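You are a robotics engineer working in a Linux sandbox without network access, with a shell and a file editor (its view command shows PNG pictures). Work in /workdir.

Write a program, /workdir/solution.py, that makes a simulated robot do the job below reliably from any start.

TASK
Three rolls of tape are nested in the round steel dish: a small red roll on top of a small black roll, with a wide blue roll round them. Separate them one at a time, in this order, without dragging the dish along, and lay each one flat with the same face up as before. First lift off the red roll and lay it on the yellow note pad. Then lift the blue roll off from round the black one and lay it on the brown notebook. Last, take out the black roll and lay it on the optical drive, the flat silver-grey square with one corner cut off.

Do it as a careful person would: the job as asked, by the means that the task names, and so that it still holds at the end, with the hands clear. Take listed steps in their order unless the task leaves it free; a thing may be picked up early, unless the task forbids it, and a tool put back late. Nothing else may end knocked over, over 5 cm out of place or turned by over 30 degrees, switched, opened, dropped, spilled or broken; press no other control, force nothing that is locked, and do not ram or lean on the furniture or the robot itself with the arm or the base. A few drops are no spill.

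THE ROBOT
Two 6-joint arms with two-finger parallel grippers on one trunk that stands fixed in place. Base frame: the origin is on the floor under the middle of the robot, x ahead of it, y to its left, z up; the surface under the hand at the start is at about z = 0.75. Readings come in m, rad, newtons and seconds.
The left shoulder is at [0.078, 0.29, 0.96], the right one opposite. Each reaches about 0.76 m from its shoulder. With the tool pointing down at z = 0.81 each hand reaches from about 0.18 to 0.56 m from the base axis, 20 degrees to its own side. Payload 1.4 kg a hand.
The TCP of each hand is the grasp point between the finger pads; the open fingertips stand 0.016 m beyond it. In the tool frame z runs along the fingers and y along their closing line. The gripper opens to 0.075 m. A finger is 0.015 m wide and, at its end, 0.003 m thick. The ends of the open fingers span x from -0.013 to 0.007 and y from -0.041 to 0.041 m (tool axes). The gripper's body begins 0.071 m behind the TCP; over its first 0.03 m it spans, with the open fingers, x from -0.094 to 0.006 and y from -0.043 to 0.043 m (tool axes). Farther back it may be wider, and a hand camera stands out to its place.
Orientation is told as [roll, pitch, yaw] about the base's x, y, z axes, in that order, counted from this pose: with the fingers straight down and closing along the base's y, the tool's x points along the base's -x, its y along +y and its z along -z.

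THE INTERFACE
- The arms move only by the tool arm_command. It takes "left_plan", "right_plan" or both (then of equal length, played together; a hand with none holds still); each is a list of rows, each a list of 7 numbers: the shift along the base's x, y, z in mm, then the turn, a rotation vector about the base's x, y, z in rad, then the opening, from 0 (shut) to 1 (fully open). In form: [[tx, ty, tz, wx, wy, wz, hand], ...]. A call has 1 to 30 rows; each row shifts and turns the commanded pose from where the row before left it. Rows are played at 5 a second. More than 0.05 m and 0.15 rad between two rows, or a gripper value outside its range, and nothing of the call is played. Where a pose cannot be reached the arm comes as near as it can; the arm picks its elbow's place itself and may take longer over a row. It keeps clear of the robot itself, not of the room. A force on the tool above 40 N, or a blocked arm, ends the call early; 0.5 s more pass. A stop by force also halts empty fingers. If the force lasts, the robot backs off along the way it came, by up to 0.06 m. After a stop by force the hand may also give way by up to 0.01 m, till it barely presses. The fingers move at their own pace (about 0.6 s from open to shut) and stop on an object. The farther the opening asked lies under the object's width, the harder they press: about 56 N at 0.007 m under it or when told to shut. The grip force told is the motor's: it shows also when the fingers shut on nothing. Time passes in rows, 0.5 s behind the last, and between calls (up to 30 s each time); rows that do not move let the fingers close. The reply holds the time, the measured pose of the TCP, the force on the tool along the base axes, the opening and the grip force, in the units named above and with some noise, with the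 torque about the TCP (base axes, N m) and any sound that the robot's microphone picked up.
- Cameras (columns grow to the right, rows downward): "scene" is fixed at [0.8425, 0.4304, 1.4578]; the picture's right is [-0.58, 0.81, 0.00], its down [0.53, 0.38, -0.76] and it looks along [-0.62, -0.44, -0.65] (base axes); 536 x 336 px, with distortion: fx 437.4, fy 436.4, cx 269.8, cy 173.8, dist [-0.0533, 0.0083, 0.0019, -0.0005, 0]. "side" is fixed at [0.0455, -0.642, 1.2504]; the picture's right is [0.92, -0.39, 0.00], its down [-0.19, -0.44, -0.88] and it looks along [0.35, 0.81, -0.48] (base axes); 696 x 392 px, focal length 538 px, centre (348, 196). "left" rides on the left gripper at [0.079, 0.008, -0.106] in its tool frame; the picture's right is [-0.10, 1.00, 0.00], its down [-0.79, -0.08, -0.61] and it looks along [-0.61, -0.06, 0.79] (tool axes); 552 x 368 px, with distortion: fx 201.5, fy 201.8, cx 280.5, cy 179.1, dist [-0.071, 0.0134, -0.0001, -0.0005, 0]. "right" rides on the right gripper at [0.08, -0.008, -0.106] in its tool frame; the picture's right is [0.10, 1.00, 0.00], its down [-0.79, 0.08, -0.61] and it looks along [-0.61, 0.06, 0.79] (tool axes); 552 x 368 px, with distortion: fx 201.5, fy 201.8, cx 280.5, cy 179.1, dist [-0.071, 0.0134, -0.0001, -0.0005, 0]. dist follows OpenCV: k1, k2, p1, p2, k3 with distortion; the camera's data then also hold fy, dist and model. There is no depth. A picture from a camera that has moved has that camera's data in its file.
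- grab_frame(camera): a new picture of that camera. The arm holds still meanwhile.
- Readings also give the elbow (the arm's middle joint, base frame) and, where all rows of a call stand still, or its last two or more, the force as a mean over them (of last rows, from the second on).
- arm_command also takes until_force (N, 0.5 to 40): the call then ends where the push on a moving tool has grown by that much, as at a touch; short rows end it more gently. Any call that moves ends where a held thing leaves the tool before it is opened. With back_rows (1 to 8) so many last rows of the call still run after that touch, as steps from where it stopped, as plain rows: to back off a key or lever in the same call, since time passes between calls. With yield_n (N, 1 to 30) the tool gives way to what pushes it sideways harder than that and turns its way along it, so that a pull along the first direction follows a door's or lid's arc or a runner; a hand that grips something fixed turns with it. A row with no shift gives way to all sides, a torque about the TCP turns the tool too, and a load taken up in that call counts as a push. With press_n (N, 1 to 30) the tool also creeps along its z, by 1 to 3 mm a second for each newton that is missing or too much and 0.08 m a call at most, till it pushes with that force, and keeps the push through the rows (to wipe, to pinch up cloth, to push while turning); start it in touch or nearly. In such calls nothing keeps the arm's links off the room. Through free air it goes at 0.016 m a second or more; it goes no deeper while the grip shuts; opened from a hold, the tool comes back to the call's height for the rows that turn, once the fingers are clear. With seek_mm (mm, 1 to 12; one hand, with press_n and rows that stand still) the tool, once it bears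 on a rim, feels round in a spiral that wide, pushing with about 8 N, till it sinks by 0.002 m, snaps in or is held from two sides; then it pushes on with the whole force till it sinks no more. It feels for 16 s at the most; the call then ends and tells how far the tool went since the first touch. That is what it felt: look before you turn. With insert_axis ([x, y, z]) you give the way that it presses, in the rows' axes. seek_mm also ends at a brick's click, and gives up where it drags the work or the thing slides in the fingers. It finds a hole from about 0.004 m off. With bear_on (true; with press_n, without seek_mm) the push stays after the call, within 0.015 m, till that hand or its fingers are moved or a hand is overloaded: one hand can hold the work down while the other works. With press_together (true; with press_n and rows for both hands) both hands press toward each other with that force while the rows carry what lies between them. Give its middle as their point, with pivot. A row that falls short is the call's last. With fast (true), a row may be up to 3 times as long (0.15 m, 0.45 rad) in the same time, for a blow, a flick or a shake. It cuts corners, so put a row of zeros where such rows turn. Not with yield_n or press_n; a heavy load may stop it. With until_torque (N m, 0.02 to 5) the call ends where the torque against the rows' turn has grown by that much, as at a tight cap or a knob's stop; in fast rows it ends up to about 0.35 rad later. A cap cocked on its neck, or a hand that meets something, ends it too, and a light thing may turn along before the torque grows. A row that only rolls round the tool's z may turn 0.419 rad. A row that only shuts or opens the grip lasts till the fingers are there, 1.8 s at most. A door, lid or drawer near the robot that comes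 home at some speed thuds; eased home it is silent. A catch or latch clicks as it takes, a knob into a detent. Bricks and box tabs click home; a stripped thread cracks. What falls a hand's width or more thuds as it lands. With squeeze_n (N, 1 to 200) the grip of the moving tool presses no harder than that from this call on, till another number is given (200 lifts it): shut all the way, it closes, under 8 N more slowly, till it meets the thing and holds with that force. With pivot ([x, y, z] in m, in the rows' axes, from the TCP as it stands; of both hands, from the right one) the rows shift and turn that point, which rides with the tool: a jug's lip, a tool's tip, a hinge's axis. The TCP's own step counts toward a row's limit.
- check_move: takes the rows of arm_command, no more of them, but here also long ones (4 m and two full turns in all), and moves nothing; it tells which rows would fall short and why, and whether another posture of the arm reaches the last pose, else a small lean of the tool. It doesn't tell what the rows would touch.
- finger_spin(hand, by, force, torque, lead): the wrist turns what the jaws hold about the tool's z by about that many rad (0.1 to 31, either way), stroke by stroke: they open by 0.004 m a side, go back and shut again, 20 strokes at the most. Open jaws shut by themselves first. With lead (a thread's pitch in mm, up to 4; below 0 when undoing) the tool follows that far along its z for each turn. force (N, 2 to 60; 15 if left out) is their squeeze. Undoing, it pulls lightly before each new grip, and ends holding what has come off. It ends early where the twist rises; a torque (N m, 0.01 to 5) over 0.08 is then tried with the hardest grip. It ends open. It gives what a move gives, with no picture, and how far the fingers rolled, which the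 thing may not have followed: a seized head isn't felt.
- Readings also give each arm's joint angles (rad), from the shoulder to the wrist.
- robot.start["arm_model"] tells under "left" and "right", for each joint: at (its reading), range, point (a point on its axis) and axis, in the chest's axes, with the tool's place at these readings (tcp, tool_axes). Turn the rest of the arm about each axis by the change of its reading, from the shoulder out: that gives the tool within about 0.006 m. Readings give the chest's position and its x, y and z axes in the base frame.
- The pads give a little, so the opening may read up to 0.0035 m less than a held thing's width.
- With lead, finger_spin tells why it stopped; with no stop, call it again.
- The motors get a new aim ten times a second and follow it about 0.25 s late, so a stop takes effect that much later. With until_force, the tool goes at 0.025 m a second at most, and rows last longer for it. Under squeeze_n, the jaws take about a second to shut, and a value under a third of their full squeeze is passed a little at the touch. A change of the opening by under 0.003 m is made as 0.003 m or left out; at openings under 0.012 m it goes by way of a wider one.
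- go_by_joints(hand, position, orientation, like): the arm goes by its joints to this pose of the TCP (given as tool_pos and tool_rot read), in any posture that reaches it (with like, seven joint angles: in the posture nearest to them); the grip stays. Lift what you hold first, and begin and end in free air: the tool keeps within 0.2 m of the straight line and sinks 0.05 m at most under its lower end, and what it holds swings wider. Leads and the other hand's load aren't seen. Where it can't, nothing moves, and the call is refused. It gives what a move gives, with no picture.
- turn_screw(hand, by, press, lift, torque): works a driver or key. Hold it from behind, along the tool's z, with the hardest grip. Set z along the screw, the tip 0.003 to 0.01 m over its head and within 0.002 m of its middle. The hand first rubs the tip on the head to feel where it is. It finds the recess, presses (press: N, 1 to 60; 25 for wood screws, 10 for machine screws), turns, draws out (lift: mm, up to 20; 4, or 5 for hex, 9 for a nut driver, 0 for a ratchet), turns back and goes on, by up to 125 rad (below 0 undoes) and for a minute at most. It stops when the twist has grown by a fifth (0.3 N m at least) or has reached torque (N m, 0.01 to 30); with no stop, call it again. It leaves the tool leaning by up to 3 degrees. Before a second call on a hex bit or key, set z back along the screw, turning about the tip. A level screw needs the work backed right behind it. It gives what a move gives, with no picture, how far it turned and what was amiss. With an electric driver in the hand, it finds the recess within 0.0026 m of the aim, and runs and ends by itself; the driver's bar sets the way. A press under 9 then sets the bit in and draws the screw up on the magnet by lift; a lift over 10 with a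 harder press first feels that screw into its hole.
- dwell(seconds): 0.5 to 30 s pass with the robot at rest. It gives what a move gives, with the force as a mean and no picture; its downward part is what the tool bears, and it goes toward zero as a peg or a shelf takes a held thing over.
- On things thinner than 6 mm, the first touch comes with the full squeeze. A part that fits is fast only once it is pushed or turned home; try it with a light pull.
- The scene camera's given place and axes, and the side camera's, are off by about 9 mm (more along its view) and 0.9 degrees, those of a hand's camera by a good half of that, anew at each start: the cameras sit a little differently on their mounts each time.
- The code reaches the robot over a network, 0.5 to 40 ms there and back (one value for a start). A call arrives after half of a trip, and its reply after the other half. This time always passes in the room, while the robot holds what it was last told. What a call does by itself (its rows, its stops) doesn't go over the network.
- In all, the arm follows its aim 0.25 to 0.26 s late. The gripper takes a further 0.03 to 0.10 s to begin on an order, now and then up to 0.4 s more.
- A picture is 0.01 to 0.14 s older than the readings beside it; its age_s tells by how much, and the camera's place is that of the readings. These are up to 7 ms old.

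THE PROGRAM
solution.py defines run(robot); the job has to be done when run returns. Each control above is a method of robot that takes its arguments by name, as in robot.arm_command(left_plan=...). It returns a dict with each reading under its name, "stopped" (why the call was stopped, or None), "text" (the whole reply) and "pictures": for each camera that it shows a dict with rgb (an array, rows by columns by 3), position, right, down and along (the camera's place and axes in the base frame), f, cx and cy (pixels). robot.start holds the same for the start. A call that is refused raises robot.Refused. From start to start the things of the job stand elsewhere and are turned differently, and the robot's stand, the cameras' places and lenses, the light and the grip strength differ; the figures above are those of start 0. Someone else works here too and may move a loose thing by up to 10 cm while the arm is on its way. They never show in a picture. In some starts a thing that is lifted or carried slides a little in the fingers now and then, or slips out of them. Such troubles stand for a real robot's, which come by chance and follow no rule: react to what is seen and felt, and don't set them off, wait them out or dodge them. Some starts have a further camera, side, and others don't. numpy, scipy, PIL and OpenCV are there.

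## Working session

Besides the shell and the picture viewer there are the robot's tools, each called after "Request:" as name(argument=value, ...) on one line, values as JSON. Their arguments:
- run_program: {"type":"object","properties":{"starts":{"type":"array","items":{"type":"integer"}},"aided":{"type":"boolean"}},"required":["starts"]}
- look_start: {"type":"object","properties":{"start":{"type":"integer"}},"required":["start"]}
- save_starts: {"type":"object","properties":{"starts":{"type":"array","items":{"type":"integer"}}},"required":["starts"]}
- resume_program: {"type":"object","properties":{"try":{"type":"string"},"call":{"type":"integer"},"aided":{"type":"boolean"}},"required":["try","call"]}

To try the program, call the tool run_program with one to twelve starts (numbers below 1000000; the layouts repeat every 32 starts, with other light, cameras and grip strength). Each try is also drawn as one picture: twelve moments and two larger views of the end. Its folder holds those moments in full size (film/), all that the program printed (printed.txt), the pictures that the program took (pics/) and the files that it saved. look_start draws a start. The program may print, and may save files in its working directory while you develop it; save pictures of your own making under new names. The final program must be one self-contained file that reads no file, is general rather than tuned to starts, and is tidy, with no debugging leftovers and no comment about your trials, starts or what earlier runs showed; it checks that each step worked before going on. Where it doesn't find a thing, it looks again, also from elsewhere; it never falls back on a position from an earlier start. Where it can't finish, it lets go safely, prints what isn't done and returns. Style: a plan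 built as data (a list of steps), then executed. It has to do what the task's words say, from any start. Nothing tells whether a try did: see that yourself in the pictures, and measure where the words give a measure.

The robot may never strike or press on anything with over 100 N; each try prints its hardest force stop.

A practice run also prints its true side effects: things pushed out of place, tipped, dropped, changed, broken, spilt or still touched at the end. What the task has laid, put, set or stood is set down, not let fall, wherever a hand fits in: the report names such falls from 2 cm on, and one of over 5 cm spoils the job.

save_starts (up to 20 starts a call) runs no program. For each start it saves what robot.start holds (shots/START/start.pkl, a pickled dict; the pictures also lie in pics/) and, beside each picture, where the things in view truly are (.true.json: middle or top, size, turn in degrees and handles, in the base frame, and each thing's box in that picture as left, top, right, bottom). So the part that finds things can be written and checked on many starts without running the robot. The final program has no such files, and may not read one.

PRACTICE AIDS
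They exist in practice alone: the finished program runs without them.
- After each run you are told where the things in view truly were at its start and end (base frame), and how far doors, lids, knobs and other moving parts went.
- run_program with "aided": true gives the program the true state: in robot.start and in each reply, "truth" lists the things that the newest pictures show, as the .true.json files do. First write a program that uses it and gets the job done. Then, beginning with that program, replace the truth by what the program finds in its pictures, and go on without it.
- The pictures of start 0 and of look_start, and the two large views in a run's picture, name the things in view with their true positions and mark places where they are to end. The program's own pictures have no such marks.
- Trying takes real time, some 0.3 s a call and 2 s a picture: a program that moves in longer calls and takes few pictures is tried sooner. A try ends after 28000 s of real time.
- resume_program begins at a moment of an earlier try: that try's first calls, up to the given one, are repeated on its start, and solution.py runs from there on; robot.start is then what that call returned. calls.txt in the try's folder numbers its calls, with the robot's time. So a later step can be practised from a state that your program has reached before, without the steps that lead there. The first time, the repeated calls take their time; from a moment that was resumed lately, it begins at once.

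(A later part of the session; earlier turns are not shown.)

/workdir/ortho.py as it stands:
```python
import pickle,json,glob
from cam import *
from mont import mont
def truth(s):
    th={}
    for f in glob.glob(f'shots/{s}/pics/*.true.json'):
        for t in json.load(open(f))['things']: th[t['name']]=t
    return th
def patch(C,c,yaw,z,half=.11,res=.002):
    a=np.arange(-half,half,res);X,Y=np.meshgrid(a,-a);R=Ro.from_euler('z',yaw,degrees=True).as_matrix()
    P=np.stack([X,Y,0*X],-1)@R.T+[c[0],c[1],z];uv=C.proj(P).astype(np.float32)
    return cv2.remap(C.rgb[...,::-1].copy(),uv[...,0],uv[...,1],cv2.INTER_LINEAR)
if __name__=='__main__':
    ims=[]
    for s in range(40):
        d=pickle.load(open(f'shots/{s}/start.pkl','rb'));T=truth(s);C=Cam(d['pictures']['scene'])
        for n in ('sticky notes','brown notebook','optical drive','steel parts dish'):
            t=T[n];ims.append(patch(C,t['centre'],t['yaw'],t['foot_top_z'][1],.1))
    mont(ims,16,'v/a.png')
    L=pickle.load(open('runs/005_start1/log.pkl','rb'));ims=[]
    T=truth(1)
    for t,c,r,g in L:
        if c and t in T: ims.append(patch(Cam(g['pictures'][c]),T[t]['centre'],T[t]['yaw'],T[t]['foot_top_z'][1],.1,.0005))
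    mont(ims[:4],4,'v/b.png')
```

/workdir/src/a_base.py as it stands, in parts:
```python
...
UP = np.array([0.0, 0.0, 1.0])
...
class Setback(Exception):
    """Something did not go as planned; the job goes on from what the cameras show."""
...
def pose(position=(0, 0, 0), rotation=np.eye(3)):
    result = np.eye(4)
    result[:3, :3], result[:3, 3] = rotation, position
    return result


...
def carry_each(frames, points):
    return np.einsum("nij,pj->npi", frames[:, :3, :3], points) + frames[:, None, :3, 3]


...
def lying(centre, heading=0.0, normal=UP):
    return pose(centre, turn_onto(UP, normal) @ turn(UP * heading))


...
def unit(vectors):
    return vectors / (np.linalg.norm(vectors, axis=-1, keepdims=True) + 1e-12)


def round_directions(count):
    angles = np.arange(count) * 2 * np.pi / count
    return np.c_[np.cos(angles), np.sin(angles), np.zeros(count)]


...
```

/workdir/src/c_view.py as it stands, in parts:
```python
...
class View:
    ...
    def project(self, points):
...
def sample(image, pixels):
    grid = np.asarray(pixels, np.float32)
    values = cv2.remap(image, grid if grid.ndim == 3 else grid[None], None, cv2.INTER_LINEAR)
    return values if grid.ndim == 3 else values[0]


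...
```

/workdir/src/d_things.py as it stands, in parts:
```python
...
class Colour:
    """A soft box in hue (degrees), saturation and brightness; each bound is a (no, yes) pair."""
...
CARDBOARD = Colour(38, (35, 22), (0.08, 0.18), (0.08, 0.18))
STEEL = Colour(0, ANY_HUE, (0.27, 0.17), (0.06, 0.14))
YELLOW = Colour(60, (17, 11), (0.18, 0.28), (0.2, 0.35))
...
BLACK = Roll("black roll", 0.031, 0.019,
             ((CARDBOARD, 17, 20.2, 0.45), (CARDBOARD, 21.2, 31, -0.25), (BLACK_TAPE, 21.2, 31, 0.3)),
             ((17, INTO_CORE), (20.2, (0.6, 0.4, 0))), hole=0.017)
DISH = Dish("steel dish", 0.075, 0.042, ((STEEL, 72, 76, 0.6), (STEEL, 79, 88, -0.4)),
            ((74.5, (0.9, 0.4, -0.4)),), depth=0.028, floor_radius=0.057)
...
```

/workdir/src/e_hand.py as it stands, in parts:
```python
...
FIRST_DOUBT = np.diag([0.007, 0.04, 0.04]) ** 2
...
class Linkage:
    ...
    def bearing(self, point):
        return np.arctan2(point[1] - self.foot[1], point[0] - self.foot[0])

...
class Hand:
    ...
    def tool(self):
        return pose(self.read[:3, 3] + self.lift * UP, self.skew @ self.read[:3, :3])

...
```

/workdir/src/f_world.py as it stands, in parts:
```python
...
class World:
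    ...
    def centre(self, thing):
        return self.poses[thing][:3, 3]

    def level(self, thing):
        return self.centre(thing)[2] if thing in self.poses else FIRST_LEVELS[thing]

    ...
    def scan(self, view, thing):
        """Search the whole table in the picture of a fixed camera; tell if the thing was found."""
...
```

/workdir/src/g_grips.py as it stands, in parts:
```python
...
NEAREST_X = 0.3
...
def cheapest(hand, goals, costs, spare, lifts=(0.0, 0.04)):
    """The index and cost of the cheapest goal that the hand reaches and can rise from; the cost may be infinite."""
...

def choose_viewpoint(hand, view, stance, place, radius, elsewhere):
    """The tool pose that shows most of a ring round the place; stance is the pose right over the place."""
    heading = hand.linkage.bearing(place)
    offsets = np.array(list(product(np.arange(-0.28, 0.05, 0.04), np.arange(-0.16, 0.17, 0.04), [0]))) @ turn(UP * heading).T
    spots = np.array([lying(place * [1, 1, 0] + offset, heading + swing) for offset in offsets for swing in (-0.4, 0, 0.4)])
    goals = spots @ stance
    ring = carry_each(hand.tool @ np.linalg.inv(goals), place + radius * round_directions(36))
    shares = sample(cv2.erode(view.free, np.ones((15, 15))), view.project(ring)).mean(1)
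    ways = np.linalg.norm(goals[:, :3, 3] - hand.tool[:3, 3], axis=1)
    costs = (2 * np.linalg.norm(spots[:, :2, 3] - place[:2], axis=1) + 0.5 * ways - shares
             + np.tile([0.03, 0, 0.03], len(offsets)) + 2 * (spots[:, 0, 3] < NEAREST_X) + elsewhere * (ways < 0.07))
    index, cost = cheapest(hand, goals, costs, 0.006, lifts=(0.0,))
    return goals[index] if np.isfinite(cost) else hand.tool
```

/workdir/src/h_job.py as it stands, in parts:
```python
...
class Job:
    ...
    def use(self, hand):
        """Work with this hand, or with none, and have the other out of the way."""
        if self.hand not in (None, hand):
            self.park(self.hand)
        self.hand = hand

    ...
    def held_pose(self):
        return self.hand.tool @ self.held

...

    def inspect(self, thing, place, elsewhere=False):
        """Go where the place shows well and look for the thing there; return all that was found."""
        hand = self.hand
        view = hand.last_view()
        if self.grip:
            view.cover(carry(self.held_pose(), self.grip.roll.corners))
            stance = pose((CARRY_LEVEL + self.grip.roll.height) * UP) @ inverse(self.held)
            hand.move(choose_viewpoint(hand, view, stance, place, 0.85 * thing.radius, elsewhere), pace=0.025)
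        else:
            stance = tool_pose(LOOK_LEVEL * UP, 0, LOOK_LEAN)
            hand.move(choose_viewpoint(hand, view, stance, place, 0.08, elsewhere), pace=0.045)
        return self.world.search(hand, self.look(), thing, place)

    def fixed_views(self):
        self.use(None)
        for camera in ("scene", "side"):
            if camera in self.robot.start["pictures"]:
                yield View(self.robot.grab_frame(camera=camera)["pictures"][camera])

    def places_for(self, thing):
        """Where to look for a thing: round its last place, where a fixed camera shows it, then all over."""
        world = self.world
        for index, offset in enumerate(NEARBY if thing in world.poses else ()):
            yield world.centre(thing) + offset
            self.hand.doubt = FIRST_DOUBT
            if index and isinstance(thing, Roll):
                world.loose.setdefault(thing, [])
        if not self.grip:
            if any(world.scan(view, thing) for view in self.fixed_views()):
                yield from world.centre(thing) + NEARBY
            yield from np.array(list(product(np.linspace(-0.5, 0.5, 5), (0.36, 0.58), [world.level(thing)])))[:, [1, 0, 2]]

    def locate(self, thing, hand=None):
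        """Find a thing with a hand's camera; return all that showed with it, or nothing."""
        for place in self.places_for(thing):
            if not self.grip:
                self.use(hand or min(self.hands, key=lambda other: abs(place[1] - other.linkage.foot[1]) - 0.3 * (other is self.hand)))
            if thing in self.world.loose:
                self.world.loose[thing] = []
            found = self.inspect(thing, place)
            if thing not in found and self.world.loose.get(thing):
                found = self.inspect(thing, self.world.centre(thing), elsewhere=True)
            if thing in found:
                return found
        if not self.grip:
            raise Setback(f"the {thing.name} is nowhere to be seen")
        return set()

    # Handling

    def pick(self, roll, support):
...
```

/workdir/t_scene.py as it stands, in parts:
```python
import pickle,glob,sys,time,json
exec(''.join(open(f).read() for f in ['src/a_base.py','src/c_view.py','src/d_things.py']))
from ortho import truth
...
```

```bash
cd /workdir && cat src/z_dev.py build.sh sm.py dbg.py; grep -n "DEV DROP black" runs/018_start4/notes.txt; awk '/DEV DROP black/{f=1} f' runs/018_start4/notes.txt | grep -v "see \(brown\|yellow\)" | head -120
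```

```text
# ---- development only
import pickle as _pickle, os as _os, traceback as _tb
np.set_printoptions(precision=2, suppress=True, linewidth=170)
_LOG = []; _N = [0]; _NOTES = open('notes.txt', 'w') if __name__ != 'replay' else None
def note(*a):
    print(_N[0], *[('%.4g' % x if isinstance(x, float) else x) for x in a], file=_NOTES, flush=True)
def show(view, thing, match):
    note('  see', thing.name, None if match is None else np.array([match.seen, match.agreement, match.colours]))
    if __name__ == 'replay' and not _os.environ.get('SHOW'): return
    _os.makedirs('ov', exist_ok=True)
    im = cv2.resize((view.rgb[..., ::-1] * (0.75 + 0.25 * view.free[..., None])).astype(np.uint8), None, fx=1.5, fy=1.5)
    if match is not None:
        for p in view.project(carry(match.pose, thing.outline.points)):
            cv2.circle(im, tuple(np.round((p + .5) * 1.5 - .5).astype(int).tolist()), 0, (0, 255, 0), -1)
    cv2.imwrite('ov/%03d_%s.jpg' % (_N[0], thing.name.split()[0]), im, [1, 92])
_TRUTH = {}
_NAMES = {'yellow note pad': 'sticky notes', 'brown notebook': 'brown notebook', 'optical drive': 'optical drive', 'blue roll': 'masking tape', 'red roll': 'insulating tape', 'black roll': 'insulating tape', 'steel dish': 'dish'}
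def report(hand, thing, frame):
    errs = [(frame[:3, 3] - t['centre'] - UP * thing.height / 2) * 1000 for t in _TRUTH.get('now', []) if _NAMES[thing.name] in t['name']]
    note('    at', frame[:3, 3].round(3).tolist(), 'tilt %.0f' % np.degrees(np.arccos(min(1, frame[2, 2]))), 'err', min(errs, key=np.linalg.norm).round(1) if errs else None,
         hand.name[0], 'lift %.1f' % (hand.lift * 1000), 'skew', np.degrees(turn_vector(hand.skew))[:2], 'sd', (np.sqrt(np.diag(hand.doubt)) * [1000, 57.3, 57.3]).round(1), 'elbow %.2f' % hand.angles[2])
_DROPS = 0
class _Spy:
    _dropped = (); _raise = None; _last = None
    def _drop(s, k):
        key = next(iter(k)); rows = k[key]; hand = key[:-5]
        if rows[0][6] or not s._last or s._last[hand + '_width'] < 0.01: return
        import sys; f = sys._getframe()
        while f and not isinstance(f.f_locals.get('self'), Job): f = f.f_back
        job = f.f_locals['self']; way = np.cumsum(np.hypot(*np.array(rows)[:, :2].T))
        if not job.grip or job.grip.roll in s._dropped or way[-1] < 30: return
        rng = np.random.default_rng(int(abs(s.start['left_tool_pos'][0]) * 1e4) + len(s._dropped) + 7 * _DROPS)
        s._dropped += (job.grip.roll,)
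        at = int(np.searchsorted(way, rng.uniform(0.0, min(way[-1], 130))))
        g = min(1.0, (s._last[hand + '_width'] + 0.014) / 0.075)
        rest = np.array(rows[at:])[:, :6]
        k[key] = rows[:at] + [[0] * 6 + [0]] * 2 + [[0] * 6 + [g]] * 4 + [[0] * 6 + [0]] * 5
        h = job.hand; aim = h.aim
        for r in rows[:at]: aim = nudged(aim, np.r_[np.array(r[:3]) / 1000, r[3:6]])
        note('DEV DROP', job.grip.roll.name, at); s._raise = (h, aim)
    def __init__(s, robot): s._r = robot; s.start = robot.start; s.Refused = robot.Refused; _LOG.append(('start', {}, robot.start))
    def __getattr__(s, name):
        def call(**k):
            if name == 'arm_command' and _DROPS: s._drop(k)
            r = getattr(s._r, name)(**k); _N[0] += 1; _LOG.append((name, k, r))
            if 'left_width' in r: s._last = r
            if 'truth' in r and name == 'grab_frame': _TRUTH['now'] = r['truth']['things'] if isinstance(r['truth'], dict) else r['truth']
            odd = [l[:170] for l in r['text'].split('\n') if name != 'grab_frame' and not l.startswith(('left_', 'right_', 'clock', 'chest')) and 'joints allow' not in l]
            if r.get('stopped') or odd: note('   !!', r.get('clock'), odd or r['stopped'])
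            if getattr(s, '_raise', None):
                h, aim = s._raise; s._raise = None; h.take_readings(r); h.aim = aim; raise Setback('dev drop')
            return r
        return call
_run = run
def run(robot):
    try: _run(_Spy(robot))
    except Exception: note(_tb.format_exc()); raise
    finally:
        if __name__ != 'replay':
            for _, _, r in _LOG:
                for p in r.get('pictures', {}).values(): p['rgb'] = cv2.imencode('.png', p['rgb'])[1]
            _pickle.dump(_LOG, open('log.pkl', 'wb'))
#!/bin/bash
cd /workdir
if [ "$1" = final ]; then cat src/[a-y]_*.py | grep -vE '^\s*(note|show|report)\(' > solution.py; else cat src/[a-z]_*.py | sed "s/^_DROPS = 0/_DROPS = ${1:-0}/" > solution.py; fi
python3 -m py_compile solution.py
import sys,glob,re
for d in sys.argv[1:]:
    for r in sorted(glob.glob(f'runs/{d}_start*'),key=lambda r:int(r.split('start')[1])):
        L=open(r+'/notes.txt').read().split('\n')
        print('==',r[5:],L[-2].split()[0],'calls',open(r+'/calls.txt').read().split('\n')[-2].split()[1],'s',[l for l in open(r+'/printed.txt').read().split('\n') if 'Not done' in l][:1])
        on=[]
        for l in L:
            if re.search('Trace|Error|SETBACK|aside',l) or ('!!' in l and 'as much as was asked' not in l): print('  ',l[:200])
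            if ' grip ' in l: w=l.split(); on.append(f'{w[2]}:{w[4][0]}{w[6]},L{w[8]},s{float(w[10]):.0f}')
            if ' on ' in l and 'roll [' in l:
                v=[float(x) for x in re.search(r'\[(.*?)\]',l).group(1).split()]
                if abs(v[0])+abs(v[1])<90: on.append('(%.0f,%.0f)'%(v[0],v[1]))
        print('    ',' '.join(on))
from replay import *
from mont import mont
import sys
ims=[]
for a in sys.argv[1:]:
    run,n,*nm=a.split(':'); n=int(n); out=[]
    def patch(G):
        mf=G['match_from']
        def m(view,thing,guess,cov,*pr):
            r=mf(view,thing,guess,cov,*pr)
            if G['F'].i==n: out.append((view,view.pose.copy(),view.free.copy(),thing,guess,r))
            return r
        G['match_from']=m
    G=replay(run,n,patch=patch)
    th=[o[3] for o in out if not nm or nm[0] in o[3].name][-1]; out=[o for o in out if o[3] is th]; view=out[0][0]; view.pose=out[0][1]
    im=cv2.resize((view.rgb[...,::-1]*(.75+.25*out[0][2][...,None])).astype(np.uint8),None,fx=1.4,fy=1.4)
    best=max(out,key=lambda o:o[5].worth)
    for col,f in (((0,0,255),out[0][4]),((255,0,255),best[5].pose),((0,255,0),out[0][5].pose)):
        for p in view.project(G['carry'](f,th.outline.points)): cv2.circle(im,tuple(np.round((p+.5)*1.4-.5).astype(int).tolist()),0,col,-1)
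    ims.append(im); print(a,th.name,[np.round([r.seen,r.agreement,r.colours],2).tolist() for *_,r in out][:8])
mont(ims,2,'v/m.png',sys.argv[1:])
221:141 DEV DROP black roll 5
141 DEV DROP black roll 5
142 SETBACK dev drop
146   see black roll None
146     loose 0 0 []
146     at [0.458, -0.047, 0.829] tilt 0 err [-1.6  3.7 38.9] r lift -0.9 skew [-2.01 -1.13] sd [1.5 0.6 0.6] elbow 1.15
146   see blue roll [0.85 0.71 0.92]
146     at [0.59, -0.103, 0.783] tilt 0 err [-5.7 -5.7 -0.5] r lift -1.0 skew [-1.75 -1.3 ] sd [2.2 0.5 0.4] elbow 1.15
146   see steel dish [0.36 0.73 0.86]
146     at [0.395, -0.114, 0.792] tilt 0 err [-5.3  6.2 -0. ] r lift -1.3 skew [-1.69 -1.39] sd [2.2 0.7 0.6] elbow 1.15
146     at [0.593, -0.103, 0.758] tilt 0 err [-7.4 -4.7  1. ] r lift -2.1 skew [-1.61 -1.42] sd [2.1 0.4 0.6] elbow 1.15
146   see optical drive [1.   0.96 0.87]
146     at [0.396, 0.077, 0.763] tilt 0 err [3.5 3.7 0.5] r lift -3.0 skew [-1.69 -1.59] sd [1.  0.3 0.4] elbow 1.15
148   see black roll None
148     loose 0 0 []
148     at [0.453, -0.043, 0.829] tilt 0 err [-7.4  7.8 38.9] r lift -3.0 skew [-1.69 -1.59] sd [7.2 2.3 2.3] elbow 1.57
148   see blue roll [0.74 0.68 0.63]
148     at [0.588, -0.106, 0.783] tilt 0 err [-7.5 -9.3 -0.5] r lift -3.3 skew [-2.01 -1.72] sd [4.1 0.6 0.6] elbow 1.57
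148   see steel dish [0.61 0.92 0.82]
148     at [0.394, -0.118, 0.792] tilt 0 err [-6.3  1.5 -0. ] r lift -3.6 skew [-1.84 -1.71] sd [1.  0.6 0.5] elbow 1.57
148     at [0.592, -0.107, 0.758] tilt 0 err [-8.2 -9.2  1. ] r lift -3.7 skew [-1.82 -1.77] sd [1.6 0.5 0.5] elbow 1.57
148   see optical drive [0.85 0.96 0.91]
148     at [0.397, 0.073, 0.763] tilt 0 err [ 3.7 -0.4  0.5] r lift -3.2 skew [-1.59 -1.77] sd [1.4 0.3 0.4] elbow 1.57
150   see black roll [1.   0.58 0.92]
150     loose 0 0 [(0.53, [0.52, 0.62, 0.59]), (0.24, [0.66, -0.04, 0.75])]
150     at [0.46, -0.043, 0.786] tilt 54 err [ 0.3  7.9 -4.3] r lift -3.2 skew [-1.59 -1.77] sd [7.2 2.3 2.3] elbow 0.96
150   see blue roll [0.94 0.71 0.88]
150     at [0.587, -0.103, 0.783] tilt 0 err [-9.3 -6.1 -0.5] r lift -3.3 skew [-2.01 -1.49] sd [2.2 0.5 0.5] elbow 0.96
150   see steel dish [0.38 0.66 0.71]
150     at [0.391, -0.115, 0.792] tilt 0 err [-8.8  5.  -0. ] r lift -3.6 skew [-1.93 -1.55] sd [2.5 0.6 0.7] elbow 0.96
150     at [0.59, -0.104, 0.758] tilt 0 err [-10.2  -5.7   1. ] r lift -4.0 skew [-1.91 -1.6 ] sd [2.6 0.5 0.6] elbow 0.96
150   see optical drive [0.78 0.93 0.95]
150     at [0.394, 0.077, 0.763] tilt 0 err [1.2 4.5 0.5] r lift -2.3 skew [-1.52 -1.41] sd [1.  0.4 0.5] elbow 0.96
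152   see black roll None
152     loose 2 0 []
152     at [0.458, -0.038, 0.786] tilt 54 err [-2.2 12.8 -4.3] r lift -2.3 skew [-1.52 -1.41] sd [1.8 0.6 0.6] elbow 1.06
152   see blue roll [1.   0.77 0.91]
152     at [0.591, -0.105, 0.783] tilt 0 err [-5.  -8.1 -0.5] r lift -1.2 skew [-1.26 -1.7 ] sd [1.3 0.5 0.4] elbow 1.06
152   see steel dish [0.49 0.73 0.68]
152     at [0.395, -0.116, 0.792] tilt 0 err [-4.6  4.3 -0. ] r lift -2.0 skew [-1.29 -1.87] sd [1.4 0.6 0.5] elbow 1.06
152     at [0.595, -0.106, 0.758] tilt 0 err [-5.4 -8.1  1. ] r lift -1.6 skew [-1.38 -1.83] sd [1.3 0.5 0.4] elbow 1.06
152   see optical drive [0.82 0.88 0.79]
152     at [0.399, 0.074, 0.763] tilt 0 err [5.8 0.9 0.5] r lift -2.1 skew [-1.65 -1.9 ] sd [1.3 0.3 0.4] elbow 1.06
154   see black roll None
154     loose 0 0 []
154     at [0.462, -0.042, 0.786] tilt 54 err [ 2.3  9.2 -4.3] r lift -2.1 skew [-1.65 -1.9 ] sd [7.2 2.3 2.3] elbow 1.40
154   see blue roll [0.96 0.68 0.84]
154     at [0.594, -0.106, 0.783] tilt 0 err [-1.7 -8.6 -0.5] r lift -2.7 skew [-1.42 -1.27] sd [2.4 0.5 0.5] elbow 1.40
154   see steel dish [0.65 0.83 0.76]
154     at [0.4, -0.116, 0.792] tilt 0 err [-0.4  3.7 -0. ] r lift -3.2 skew [-1.46 -1.3 ] sd [1.1 0.7 0.5] elbow 1.40
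154     at [0.599, -0.107, 0.758] tilt 0 err [-1.3 -8.9  1. ] r lift -2.6 skew [-1.61 -1.46] sd [1.8 0.6 0.6] elbow 1.40
154   see optical drive [1.   0.96 0.91]
154     at [0.404, 0.074, 0.763] tilt 0 err [11.2  1.5  0.5] r lift -1.7 skew [-1.72 -1.38] sd [1.4 0.2 0.3] elbow 1.40
156   see black roll None
156     loose 0 0 []
156     at [0.468, -0.041, 0.786] tilt 54 err [ 7.7  9.8 -4.3] r lift -1.7 skew [-1.72 -1.38] sd [7.2 2.3 2.3] elbow 1.12
156   see blue roll [0.86 0.68 0.88]
156     at [0.593, -0.1, 0.783] tilt 0 err [-3.2 -3.2 -0.5] r lift -1.1 skew [-1.41 -1.18] sd [2.  0.8 0.6] elbow 1.12
156   see steel dish [0.47 0.77 0.73]
156     at [0.398, -0.112, 0.792] tilt 0 err [-2.3  8.2 -0. ] r lift -2.2 skew [-1.41 -1.5 ] sd [1.6 0.9 0.5] elbow 1.12
156     at [0.597, -0.102, 0.758] tilt 0 err [-3.2 -3.5  1. ] r lift -1.9 skew [-1.69 -1.56] sd [1.3 0.6 0.5] elbow 1.12
156   see optical drive [0.99 0.96 0.95]
156     at [0.4, 0.078, 0.763] tilt 0 err [7.  5.3 0.5] r lift -1.5 skew [-1.8  -1.52] sd [1.1 0.2 0.3] elbow 1.12
159   see black roll None
160   see black roll None
162   see red roll [1.   0.79 0.9 ]
162     at [0.465, -0.357, 0.779] tilt 0 err [ 8.1 -4.6  0.5] r lift -3.3 skew [-1.28  0.07] sd [3.3 0.7 0.7] elbow 1.78
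162   see black roll None
162     loose 0 0 []
162     at [0.459, -0.037, 0.786] tilt 54 err [-1.  14.  -4.3] r lift -3.3 skew [-1.28  0.07] sd [3.6 0.8 0.8] elbow 1.78
162     at [0.466, -0.357, 0.76] tilt 0 err [ 7.8 -5.1 -0. ] r lift -2.9 skew [-1.36  0.08] sd [2.2 0.5 0.7] elbow 1.78
164   see red roll [0.62 0.89 0.96]
164     at [0.466, -0.349, 0.779] tilt 0 err [8.8 2.5 0.5] r lift -2.7 skew [-1.55  0.21] sd [3.  0.6 0.8] elbow 1.09
164   see black roll None
164     loose 0 0 []
164     at [0.46, -0.03, 0.786] tilt 54 err [-0.4 21.5 -4.3] r lift -2.7 skew [-1.55  0.21] sd [3.4 0.8 0.9] elbow 1.09
164     at [0.467, -0.35, 0.76] tilt 0 err [ 8.7  2.5 -0. ] r lift -2.5 skew [-1.49  0.21] sd [3.4 0.7 0.8] elbow 1.09
166   see red roll [1.   0.79 0.91]
166     at [0.449, -0.353, 0.779] tilt 0 err [-8.2 -0.7  0.5] r lift -1.1 skew [-1.55 -0.67] sd [2.6 0.7 0.7] elbow 2.09
166   see black roll None
166     loose 0 0 []
166     at [0.443, -0.032, 0.786] tilt 54 err [-17.2  18.7  -4.3] r lift -1.1 skew [-1.55 -0.67] sd [3.  0.8 0.9] elbow 2.09
166   see steel dish [0.85 0.81 0.61]
166     at [0.403, -0.121, 0.792] tilt 0 err [ 3.4 -1.5 -0. ] r lift -2.1 skew [-1.78 -0.75] sd [1.9 0.5 0.7] elbow 2.09
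168   see black roll None
168     loose 0 0 []
168     at [0.469, -0.047, 0.786] tilt 54 err [ 9.3  3.9 -4.3] r lift -2.1 skew [-1.78 -0.75] sd [2.8 0.8 1. ] elbow 1.04
168   see blue roll [1.   0.73 0.81]
168     at [0.604, -0.102, 0.783] tilt 0 err [ 8.4 -5.3 -0.5] r lift -1.3 skew [-1.82 -0.72] sd [2.  0.4 0.4] elbow 1.04
168   see steel dish [0.29 0.95 0.37]
168     at [0.41, -0.114, 0.792] tilt 0 err [ 9.6  6.2 -0. ] r lift -1.4 skew [-1.85 -0.72] sd [2.5 0.5 0.6] elbow 1.04
168     at [0.608, -0.104, 0.758] tilt 0 err [ 8.4 -5.8  1. ] r lift -0.9 skew [-1.92 -0.85] sd [2.3 0.5 0.5] elbow 1.04
170   see black roll None
170     loose 0 0 []
170     at [0.475, -0.04, 0.786] tilt 54 err [15.2 11.3 -4.3] r lift -0.9 skew [-1.92 -0.85] sd [2.8 0.7 0.7] elbow 1.50
170   see blue roll [1.   0.73 0.84]
170     at [0.587, -0.108, 0.783] tilt 0 err [ -9.1 -11.4  -0.5] r lift -0.4 skew [-1.66 -1.51] sd [2.2 0.3 0.3] elbow 1.50
170   see steel dish [0.51 0.75 0.78]
170     at [0.39, -0.119, 0.792] tilt 0 err [-9.7  0.5 -0. ] r lift 0.1 skew [-1.8  -1.55] sd [2.1 0.5 0.6] elbow 1.50
170     at [0.59, -0.11, 0.758] tilt 0 err [-10.1 -11.5   1. ] r lift -0.2 skew [-1.67 -1.48] sd [2.4 0.4 0.5] elbow 1.50
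170   see optical drive [0.96 0.96 1.  ]
170     at [0.392, 0.071, 0.763] tilt 0 err [-0.8 -1.5  0.5] r lift -2.1 skew [-1.76 -1.57] sd [1.4 0.4 0.4] elbow 1.50
172   see black roll None
172     loose 0 0 []
172     at [0.456, -0.044, 0.786] tilt 54 err [-4.2  6.8 -4.3] r lift -2.1 skew [-1.76 -1.57] sd [2.  0.6 0.6] elbow 1.06
172   see blue roll [1.   0.8  0.94]
172     at [0.589, -0.106, 0.783] tilt 0 err [-7.5 -8.5 -0.5] r lift -1.4 skew [-1.63 -1.82] sd [1.3 0.3 0.3] elbow 1.06
172   see steel dish [0.33 0.69 0.64]
172     at [0.393, -0.116, 0.792] tilt 0 err [-7.4  3.6 -0. ] r lift -1.6 skew [-1.63 -1.84] sd [1.8 0.6 0.6] elbow 1.06
172     at [0.592, -0.106, 0.758] tilt 0 err [-8.3 -8.   1. ] r lift -1.9 skew [-1.6  -1.88] sd [1.8 0.4 0.5] elbow 1.06
172   see optical drive [0.93 0.95 0.84]
172     at [0.395, 0.074, 0.763] tilt 0 err [2.4 1.3 0.5] r lift -2.6 skew [-1.57 -1.84] sd [1.  0.3 0.4] elbow 1.06
176   see black roll None
176     loose 0 0 []
176     at [0.459, -0.041, 0.786] tilt 54 err [-1.1  9.6 -4.3] l lift 0.0 skew [0. 0.] sd [7.2 2.3 2.3] elbow 2.09
176   see optical drive [0.87 0.96 0.99]
176     at [0.4, 0.068, 0.763] tilt 0 err [ 6.5 -5.2  0.5] l lift -3.4 skew [-0.02  3.61] sd [3.5 0.5 0.6] elbow 2.09
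178   see black roll [1.  0.5 0.5]
178     loose 0 0 [(0.25, [-0.01, 0.86, 0.51])]
178     at [0.592, 0.335, 0.816] tilt 59 err [132.1 386.1  25.3] l lift -3.4 skew [-0.02  3.61] sd [3.8 0.7 0.8] elbow 1.20
178   see optical drive [0.35 0.88 0.98]
```

```bash
cd /workdir && awk '/DEV DROP black/{f=1} f' runs/018_start4/notes.txt | grep -E -A2 "black|SETB" | grep -v "see \(brown\|yellow\|blue\|steel\|opti\)" | awk '$1>=178' | cut -c1-170 | grep -v "^--" | grep -v " r lift\| l lift" | head -90; ls runs/018_start4/ov | grep black | tail -50 | tr '\n' ' '; cat mont.py replay.py lg.py; tail -20 runs/018_start4/printed.txt
```

```text
178   see black roll [1.  0.5 0.5]
178     loose 0 0 [(0.25, [-0.01, 0.86, 0.51])]
180   see black roll None
180     loose 1 0 []
182   see black roll None
182     loose 0 0 []
184   see black roll None
184     loose 0 0 []
184 SETBACK the black roll is nowhere to be seen
187   see black roll None
187     loose 0 0 []
189   see black roll None
189     loose 0 0 []
191   see black roll None
191     loose 0 0 []
193   see black roll None
193     loose 0 0 []
195   see black roll None
195     loose 0 0 []
198   see black roll None
199   see black roll [1.   0.46 0.35]
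201   see black roll None
201     loose 0 0 []
203   see black roll None
203     loose 0 0 []
205   see black roll None
205     loose 0 0 []
207   see black roll None
207     loose 0 0 []
209   see black roll None
209     loose 0 0 []
213   see black roll None
213     loose 0 0 []
215   see black roll None
215     loose 0 0 []
217   see black roll [1.   0.59 0.32]
217     loose 0 0 [(0.19, [-0.09, 0.04, 1.0])]
219   see black roll [1.   0.74 0.3 ]
219     loose 1 1 [(0.22, [-0.02, 0.01, 1.0])]
219 on black roll [  3.32 423.15  19.13]
219 grip black roll right side 0 lean 15 swing 0 depth 0.014 cost 1.98
222   see black roll [1.   0.87 0.35]
222     loose 1 1 [(0.31, [-0.01, -0.0, 1.0])]
227   see black roll [1.   0.89 0.38]
227     loose 1 1 [(0.33, [-0.02, 0.0, 1.0])]
231   see black roll [1.   0.89 0.37]
231     loose 1 1 [(0.33, [-0.02, -0.0, 1.0])]
233   see black roll [1.   0.89 0.37]
233     loose 1 1 [(0.33, [-0.01, -0.0, 1.0])]
236   see black roll [1.  0.9 0.4]
236     loose 1 1 [(0.36, [-0.01, -0.0, 1.0])]
239   see black roll [1.   0.89 0.46]
239 held [-4.53  0.04  3.75] [15.25  0.22] 0.0605
242   see black roll [1.   0.85 0.47]
242 held [-4.37  0.04  4.88] [16.39  0.54] 0.0605
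244   see black roll None
245 held [-4.37  0.04  4.88] [16.39  0.54] 0.0605
247   see black roll None
248 held [-4.37  0.04  4.88] [16.39  0.54] 0.0605
250   see black roll None
251 held [-4.37  0.04  4.88] [16.39  0.54] 0.0605
253   see black roll [1.   0.57 0.75]
253 held [-6.2  -0.03  6.16] [16.43  0.26] 0.0605
259   see black roll [1.   0.76 0.37]
259 on black roll [ 1.16 -1.83 19.  ]
262   see black roll [1.   0.77 0.36]
280   see black roll None
282   see black roll None
288   see black roll None
148_black.jpg 150_black.jpg 152_black.jpg 154_black.jpg 156_black.jpg 159_black.jpg 160_black.jpg 162_black.jpg 164_black.jpg 166_black.jpg 168_black.jpg 170_black.jpg 172_black.jpg 176_black.jpg 178_black.jpg 180_black.jpg 182_black.jpg 184_black.jpg 187_black.jpg 189_black.jpg 191_black.jpg 193_black.jpg 195_black.jpg 198_black.jpg 199_black.jpg 201_black.jpg 203_black.jpg 205_black.jpg 207_black.jpg 209_black.jpg 213_black.jpg 215_black.jpg 217_black.jpg 219_black.jpg 222_black.jpg 227_black.jpg 231_black.jpg 233_black.jpg 236_black.jpg 239_black.jpg 242_black.jpg 244_black.jpg 247_black.jpg 250_black.jpg 253_black.jpg 259_black.jpg 262_black.jpg 280_black.jpg 282_black.jpg 288_black.jpg import cv2,sys,numpy as np
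def mont(ims,cols,out,labels=None):
    h=max(i.shape[0] for i in ims); w=max(i.shape[1] for i in ims)
    rows=(len(ims)+cols-1)//cols
    M=np.zeros((rows*h,cols*w,3),np.uint8)
    for k,i in enumerate(ims):
        i=i.copy()
        if labels: cv2.putText(i,str(labels[k]),(3,14),0,0.5,(0,255,255),1)
        M[k//cols*h:k//cols*h+i.shape[0],k%cols*w:k%cols*w+i.shape[1]]=i
    cv2.imwrite(out,M)
if __name__=='__main__':
    out=sys.argv[1];cols=int(sys.argv[2]);fs=sys.argv[3:]
    mont([cv2.imread(f) for f in fs],cols,out,[f[-28:] for f in fs])
import sys,os
from lg import *
class End(Exception): pass
class Fake:
    class Refused(Exception): pass
    def __init__(s,L,stop): s.L=L; s.i=0; s.start=L[0][2]; s.stop=stop
    def __getattr__(s,name):
        def call(**k):
            s.i+=1
            if s.i>=len(s.L) or s.i>s.stop: raise End()
            assert s.L[s.i][0]==name,(s.i,s.L[s.i][0],name)
            return s.L[s.i][2]
        return call
def replay(run,stop=9999,src=None,patch=None,quiet=True):
    G={'__name__':'replay'}
    import types; m=types.ModuleType('replay'); sys.modules['replay']=m; G=m.__dict__
    exec(compile(open(src or f'runs/{run}/solution.py').read(),src or f'runs/{run}/solution.py','exec'),G)
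    if quiet: G['_NOTES']=open('/dev/null','w')
    F=Fake(load(run),stop); G['F']=F
    if patch: patch(G)
    try: G['run'](F)
    except End: pass
    return G
import pickle, cv2, numpy as np
def load(run):
    L = pickle.load(open(f'runs/{run}/log.pkl','rb'))
    for _,_,r in L:
        for p in r.get('pictures',{}).values():
            if p['rgb'].ndim<3: p['rgb']=cv2.imdecode(p['rgb'],1)
    return L
Setback in 'lay the red roll on the yellow note pad': dev drop
Setback in 'lay the blue roll on the brown notebook': dev drop
Setback in 'lay the black roll on the optical drive': dev drop
Setback in 'lay the black roll on the optical drive': the black roll is nowhere to be seen
```

```bash
cd /workdir && python3 mont.py v/m.png 2 runs/018_start4/ov/{146,150,152,219,227,262}_black.jpg
```

```text
(no output)
```

View /workdir/v/m.png

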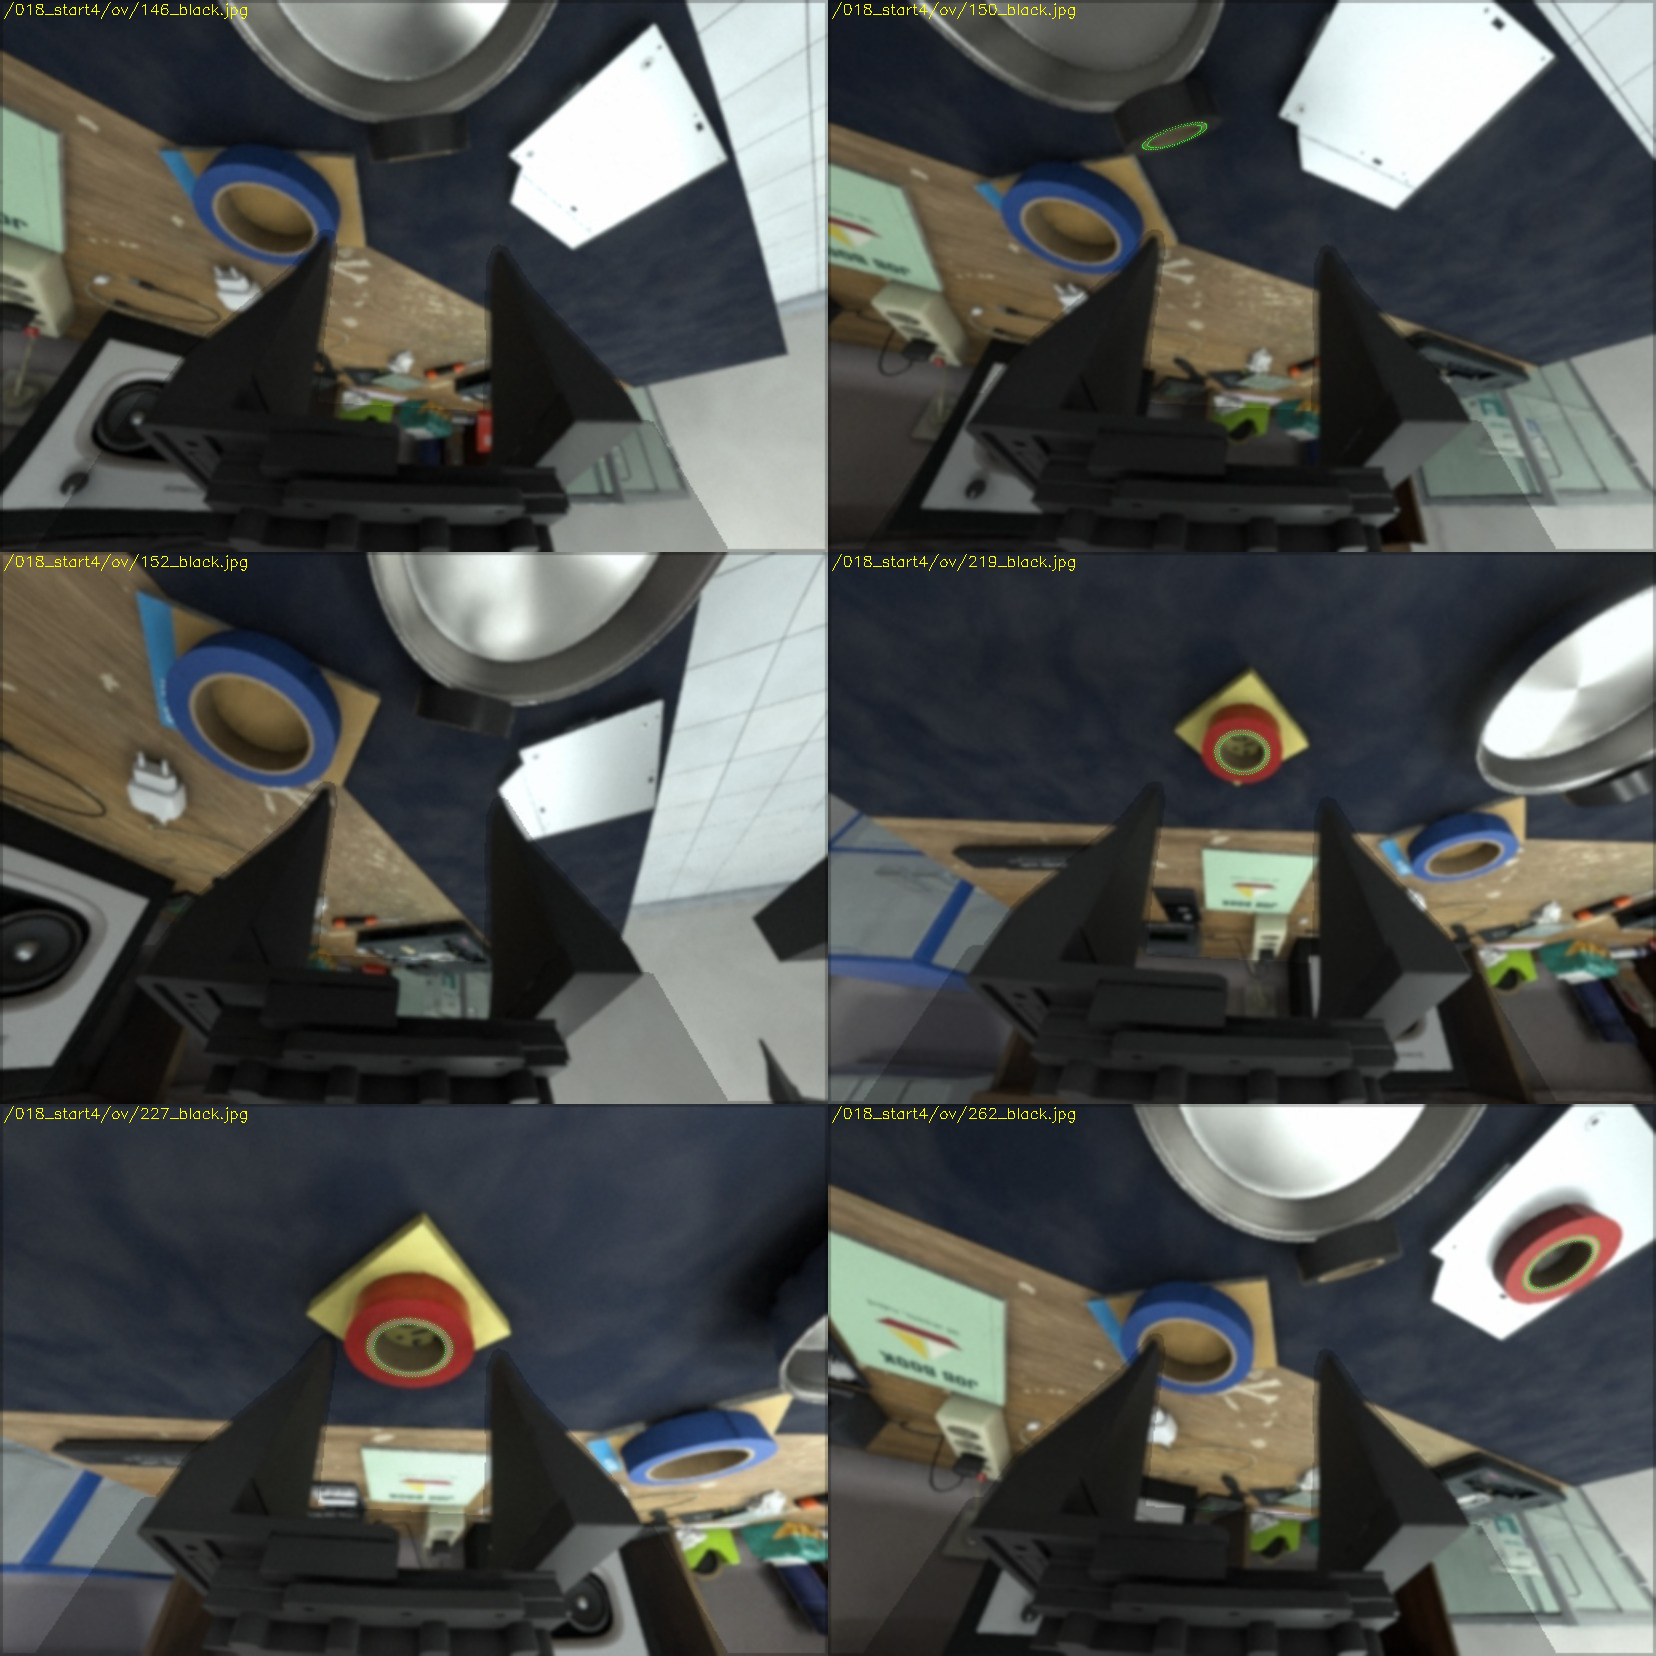

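```bash
cd /workdir && grep -l "slipped" runs/*/notes.txt runs/*/printed.txt 2>/dev/null; for r in $(grep -l "slipped" runs/*/notes.txt); do echo == $r; grep -B14 -m1 "slipped" $r | grep -v "   at\|see " | cut -c1-150; done; cat t_plan.py
```

```text
import pickle,sys,time,types
m=types.ModuleType('replay'); sys.modules['replay']=m; G=m.__dict__
exec(compile(open('solution.py').read(),'solution.py','exec'),G); G['note']=lambda *a:None
globals().update({k:v for k,v in G.items() if not k.startswith('__')})
from ortho import truth
class R: pass
for s in map(int,sys.argv[1:]) if sys.argv[1:] else range(32):
    r=R(); r.start=pickle.load(open(f'shots/{s}/start.pkl','rb')); T=truth(s)
    hands=[Hand(r,n) for n in('left','right')]; W=World()
    for th,n in {RED:'masking tape',BLUE:'masking tape',BLACK:'masking tape',DISH:'steel parts dish',PAD:'sticky notes',NOTEBOOK:'brown notebook',DRIVE:'optical drive'}.items():
        W.poses[th]=lying(np.r_[T[n]['centre'][:2],FIRST_LEVELS[th]],np.radians(T[n]['yaw']))
    out=f'{s:2d} d{W.centre(DISH)[:2]}';t=time.time()
    for roll,sup in((RED,PAD),(BLUE,NOTEBOOK),(BLACK,DRIVE)):
        g=choose_grip(W,hands,roll,sup,[]); f=W.poses[roll]
        cr=max(crowding(W,g.tool_at(f,h)[None],g.opening,.002)[0] for h in (0,.01,.02))
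        del W.poses[roll]
        seat,c=seat_on(W,g,g.hold,sup,.004); W.poses[roll]=seat
        sw=np.degrees(np.arctan2(seat[1,0],seat[0,0])-g.hand.linkage.bearing(seat[:3,3]))
        out+=f' | {W.centre(sup)[:2]} {g.hand.name[0]}{g.side:+d} L{np.degrees(g.lean):.0f} d{g.depth*1000:.0f} s{np.degrees(g.heading-g.hand.linkage.bearing(f[:3,3])):.0f} c{cr:.1f} > s{sw:.0f} off{apart(seat,W.poses[sup])*1000:.0f} c{c:.1f}'
    print(out,'%.1fs'%(time.time()-t),flush=True)
```

```bash
cd /workdir && for r in runs/01[0-6]*/notes.txt runs/00[89]*/notes.txt; do grep -H "SETBACK" $r | cut -c1-190; done | head -50; grep -B14 -m1 SETBACK runs/016_start3/notes.txt | grep -v "   at\|see " | cut -c1-200
```

```text
runs/015_start12/notes.txt:82 SETBACK the brown notebook has moved
runs/015_start12/notes.txt:127 SETBACK the fingers do not get down beside the black roll
runs/015_start2/notes.txt:67 SETBACK the brown notebook is not where it was
runs/015_start2/notes.txt:72 SETBACK the brown notebook is not where it was
runs/015_start2/notes.txt:78 SETBACK the brown notebook is not where it was
runs/015_start2/notes.txt:84 SETBACK the brown notebook is not where it was
runs/015_start2/notes.txt:90 SETBACK the brown notebook is not where it was
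runs/015_start2/notes.txt:96 SETBACK the brown notebook is not where it was
runs/015_start2/notes.txt:102 SETBACK the brown notebook is not where it was
runs/015_start2/notes.txt:108 SETBACK the brown notebook is not where it was
runs/015_start2/notes.txt:114 SETBACK the brown notebook is not where it was
runs/015_start2/notes.txt:119 SETBACK the brown notebook is not where it was
runs/015_start8/notes.txt:65 SETBACK the blue roll is not where it was
runs/015_start8/notes.txt:81 SETBACK the blue roll is not where it was
runs/015_start8/notes.txt:155 SETBACK the blue roll is not where it was
runs/015_start8/notes.txt:170 SETBACK the blue roll is not where it was
runs/015_start8/notes.txt:192 SETBACK the blue roll is not where it was
runs/015_start8/notes.txt:207 SETBACK the blue roll is not where it was
runs/015_start8/notes.txt:222 SETBACK the blue roll is not where it was
runs/015_start8/notes.txt:242 SETBACK the blue roll is not where it was
runs/015_start8/notes.txt:264 SETBACK the blue roll is not where it was
runs/016_start3/notes.txt:86 SETBACK the left arm stopped: stopped in row 7 (left hand): the held thing left the tool; the commanded pose is now the measured one
runs/016_start3/notes.txt:135 SETBACK the brown notebook is nowhere to be seen
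runs/016_start3/notes.txt:183 SETBACK the brown notebook is nowhere to be seen
runs/016_start3/notes.txt:231 SETBACK the brown notebook is nowhere to be seen
runs/016_start3/notes.txt:278 SETBACK the brown notebook is nowhere to be seen
runs/016_start3/notes.txt:326 SETBACK the brown notebook is nowhere to be seen
runs/016_start3/notes.txt:374 SETBACK the brown notebook is nowhere to be seen
runs/016_start3/notes.txt:421 SETBACK the brown notebook is nowhere to be seen
runs/016_start3/notes.txt:469 SETBACK the brown notebook is nowhere to be seen
runs/016_start3/notes.txt:517 SETBACK the brown notebook is nowhere to be seen
79 down [1.57 0.37 1.26]
81 shut 0.0155
82 held [-3.98 45.78  0.19] [19.59 -0.23] 0.0155
85 held [-4.46 46.26  1.01] [19.62  0.08] 0.0155
85 seat [ 0.  0. 25.] 0.2618
86    !! 120 ['stopped in row 7 (left hand): the held thing left the tool; the commanded pose is now the measured one']
86 SETBACK the left arm stopped: stopped in row 7 (left hand): the held thing left the tool; the commanded pose is now the measured one
```

```bash
cd /workdir && python3 - <<'E'
import re
def sub(f,a,b):
    s=open(f).read(); assert s.count(a)==1,(f,a,s.count(a)); open(f,'w').write(s.replace(a,b))
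sub('src/d_things.py','STEEL = Colour(','WARM = Colour(20, (53, 40), (0.08, 0.18), (0.08, 0.18))\nSTEEL = Colour(')
sub('src/d_things.py','(CARDBOARD, 21.2, 31, -0.25)','(WARM, 21.2, 31, -0.25)')
s=open('src/g_grips.py').read()
i=s.index('def choose_viewpoint')
s=s[:i]+'''def choose_viewpoint(hand, view, stance, place, radius, side, elsewhere=False):
    """The tool pose that shows most of a ring round the place, from this side; stance is the pose right over it."""
    offsets = list(product(np.arange(-0.28, 0.05, 0.04), np.arange(-0.16, 0.17, 0.04), [0]))
    swings = np.repeat(np.linspace(-1.6, 1.6, 9), len(offsets))
    spots = np.array([lying(place * [1, 1, 0], hand.linkage.bearing(place) + swing) @ pose(offset)
                      for swing, offset in zip(swings, offsets * 9)])
    goals = spots @ stance
    ring = carry_each(hand.tool @ np.linalg.inv(goals), place + radius * round_directions(36))
    shares = sample(cv2.erode(view.free, np.ones((15, 15))), view.project(ring)).mean(1)
    facing = unit((goals @ hand.mount)[:, :3, 3] - place)[:, :2] @ side[:2]
    ways = np.linalg.norm(goals[:, :3, 3] - hand.tool[:3, 3], axis=1)
    costs = (2 * np.linalg.norm(spots[:, :2, 3] - place[:2], axis=1) + 0.5 * ways - shares - facing
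             + 0.1 * np.abs(swings) + 2 * (spots[:, 0, 3] < NEAREST_X) + elsewhere * (ways < 0.07))
    index, cost = cheapest(hand, goals, costs, 0.006, lifts=(0.0,))
    return goals[index] if np.isfinite(cost) else hand.tool
'''
open('src/g_grips.py','w').write(s)
sub('src/h_job.py','def inspect(self, thing, place, elsewhere=False):','def inspect(self, thing, place, side, elsewhere=False):')
sub('src/h_job.py','0.85 * thing.radius, elsewhere)','0.85 * thing.radius, side)')
sub('src/h_job.py','place, 0.08, elsewhere)','place, 0.08, side, elsewhere)')
s=open('src/h_job.py').read()
i=s.index('    def places_for'); j=s.index('        if not self.grip:\n            raise Setback(f"the {thing.name} is nowhere')
s=s[:i]+'''    def places_for(self, thing):
        """Where to look for a thing, and from which side: round its last place, where a fixed camera shows it,
        then all over the table. A roll that does not show at once may have fallen and lean on something."""
        world = self.world
        for index, offset in enumerate(NEARBY if thing in world.poses else ()):
            if index and thing in world.loose:
                yield world.centre(thing), unit(offset)
            yield world.centre(thing) + offset, UP
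            self.hand.doubt = FIRST_DOUBT
            if index and isinstance(thing, Roll):
                world.loose.setdefault(thing, [])
        if not self.grip:
            if any(world.scan(view, thing) for view in self.fixed_views()):
                yield from product(world.centre(thing) + NEARBY, [UP])
            for y, x in product(np.linspace(-0.5, 0.5, 5), (0.36, 0.58)):
                yield np.array([x, y, world.level(thing)]), UP

    def locate(self, thing, hand=None):
        """Find a thing with a hand's camera; return all that showed with it, or nothing."""
        world = self.world
        for place, side in self.places_for(thing):
            if not self.grip:
                self.use(hand or min(self.hands, key=lambda other: abs(place[1] - other.linkage.foot[1]) - 0.3 * (other is self.hand)))
            if thing in world.loose:
                world.loose[thing] = []
            found = self.inspect(thing, place, side)
            if thing not in found and world.loose.get(thing):
                found = self.inspect(thing, world.centre(thing), world.poses[thing][:3, 2], elsewhere=True)
            if thing in found:
                return found
'''+s[j:]
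open('src/h_job.py','w').write(s)
# dev: drops at the dish rim
sub('src/z_dev.py',"        g = min(1.0,","""        if _DROPS >= 100:
            pts = job.held_pose()[:2, 3] + np.cumsum(np.array(rows)[:, :2], 0) / 1000
            at = int(np.argmax(np.linalg.norm(pts - job.world.centre(DISH)[:2], axis=1) > rng.uniform(0.045, 0.085)))
        g = min(1.0,""")
E
./build.sh 1
```

```text
(no output)
```

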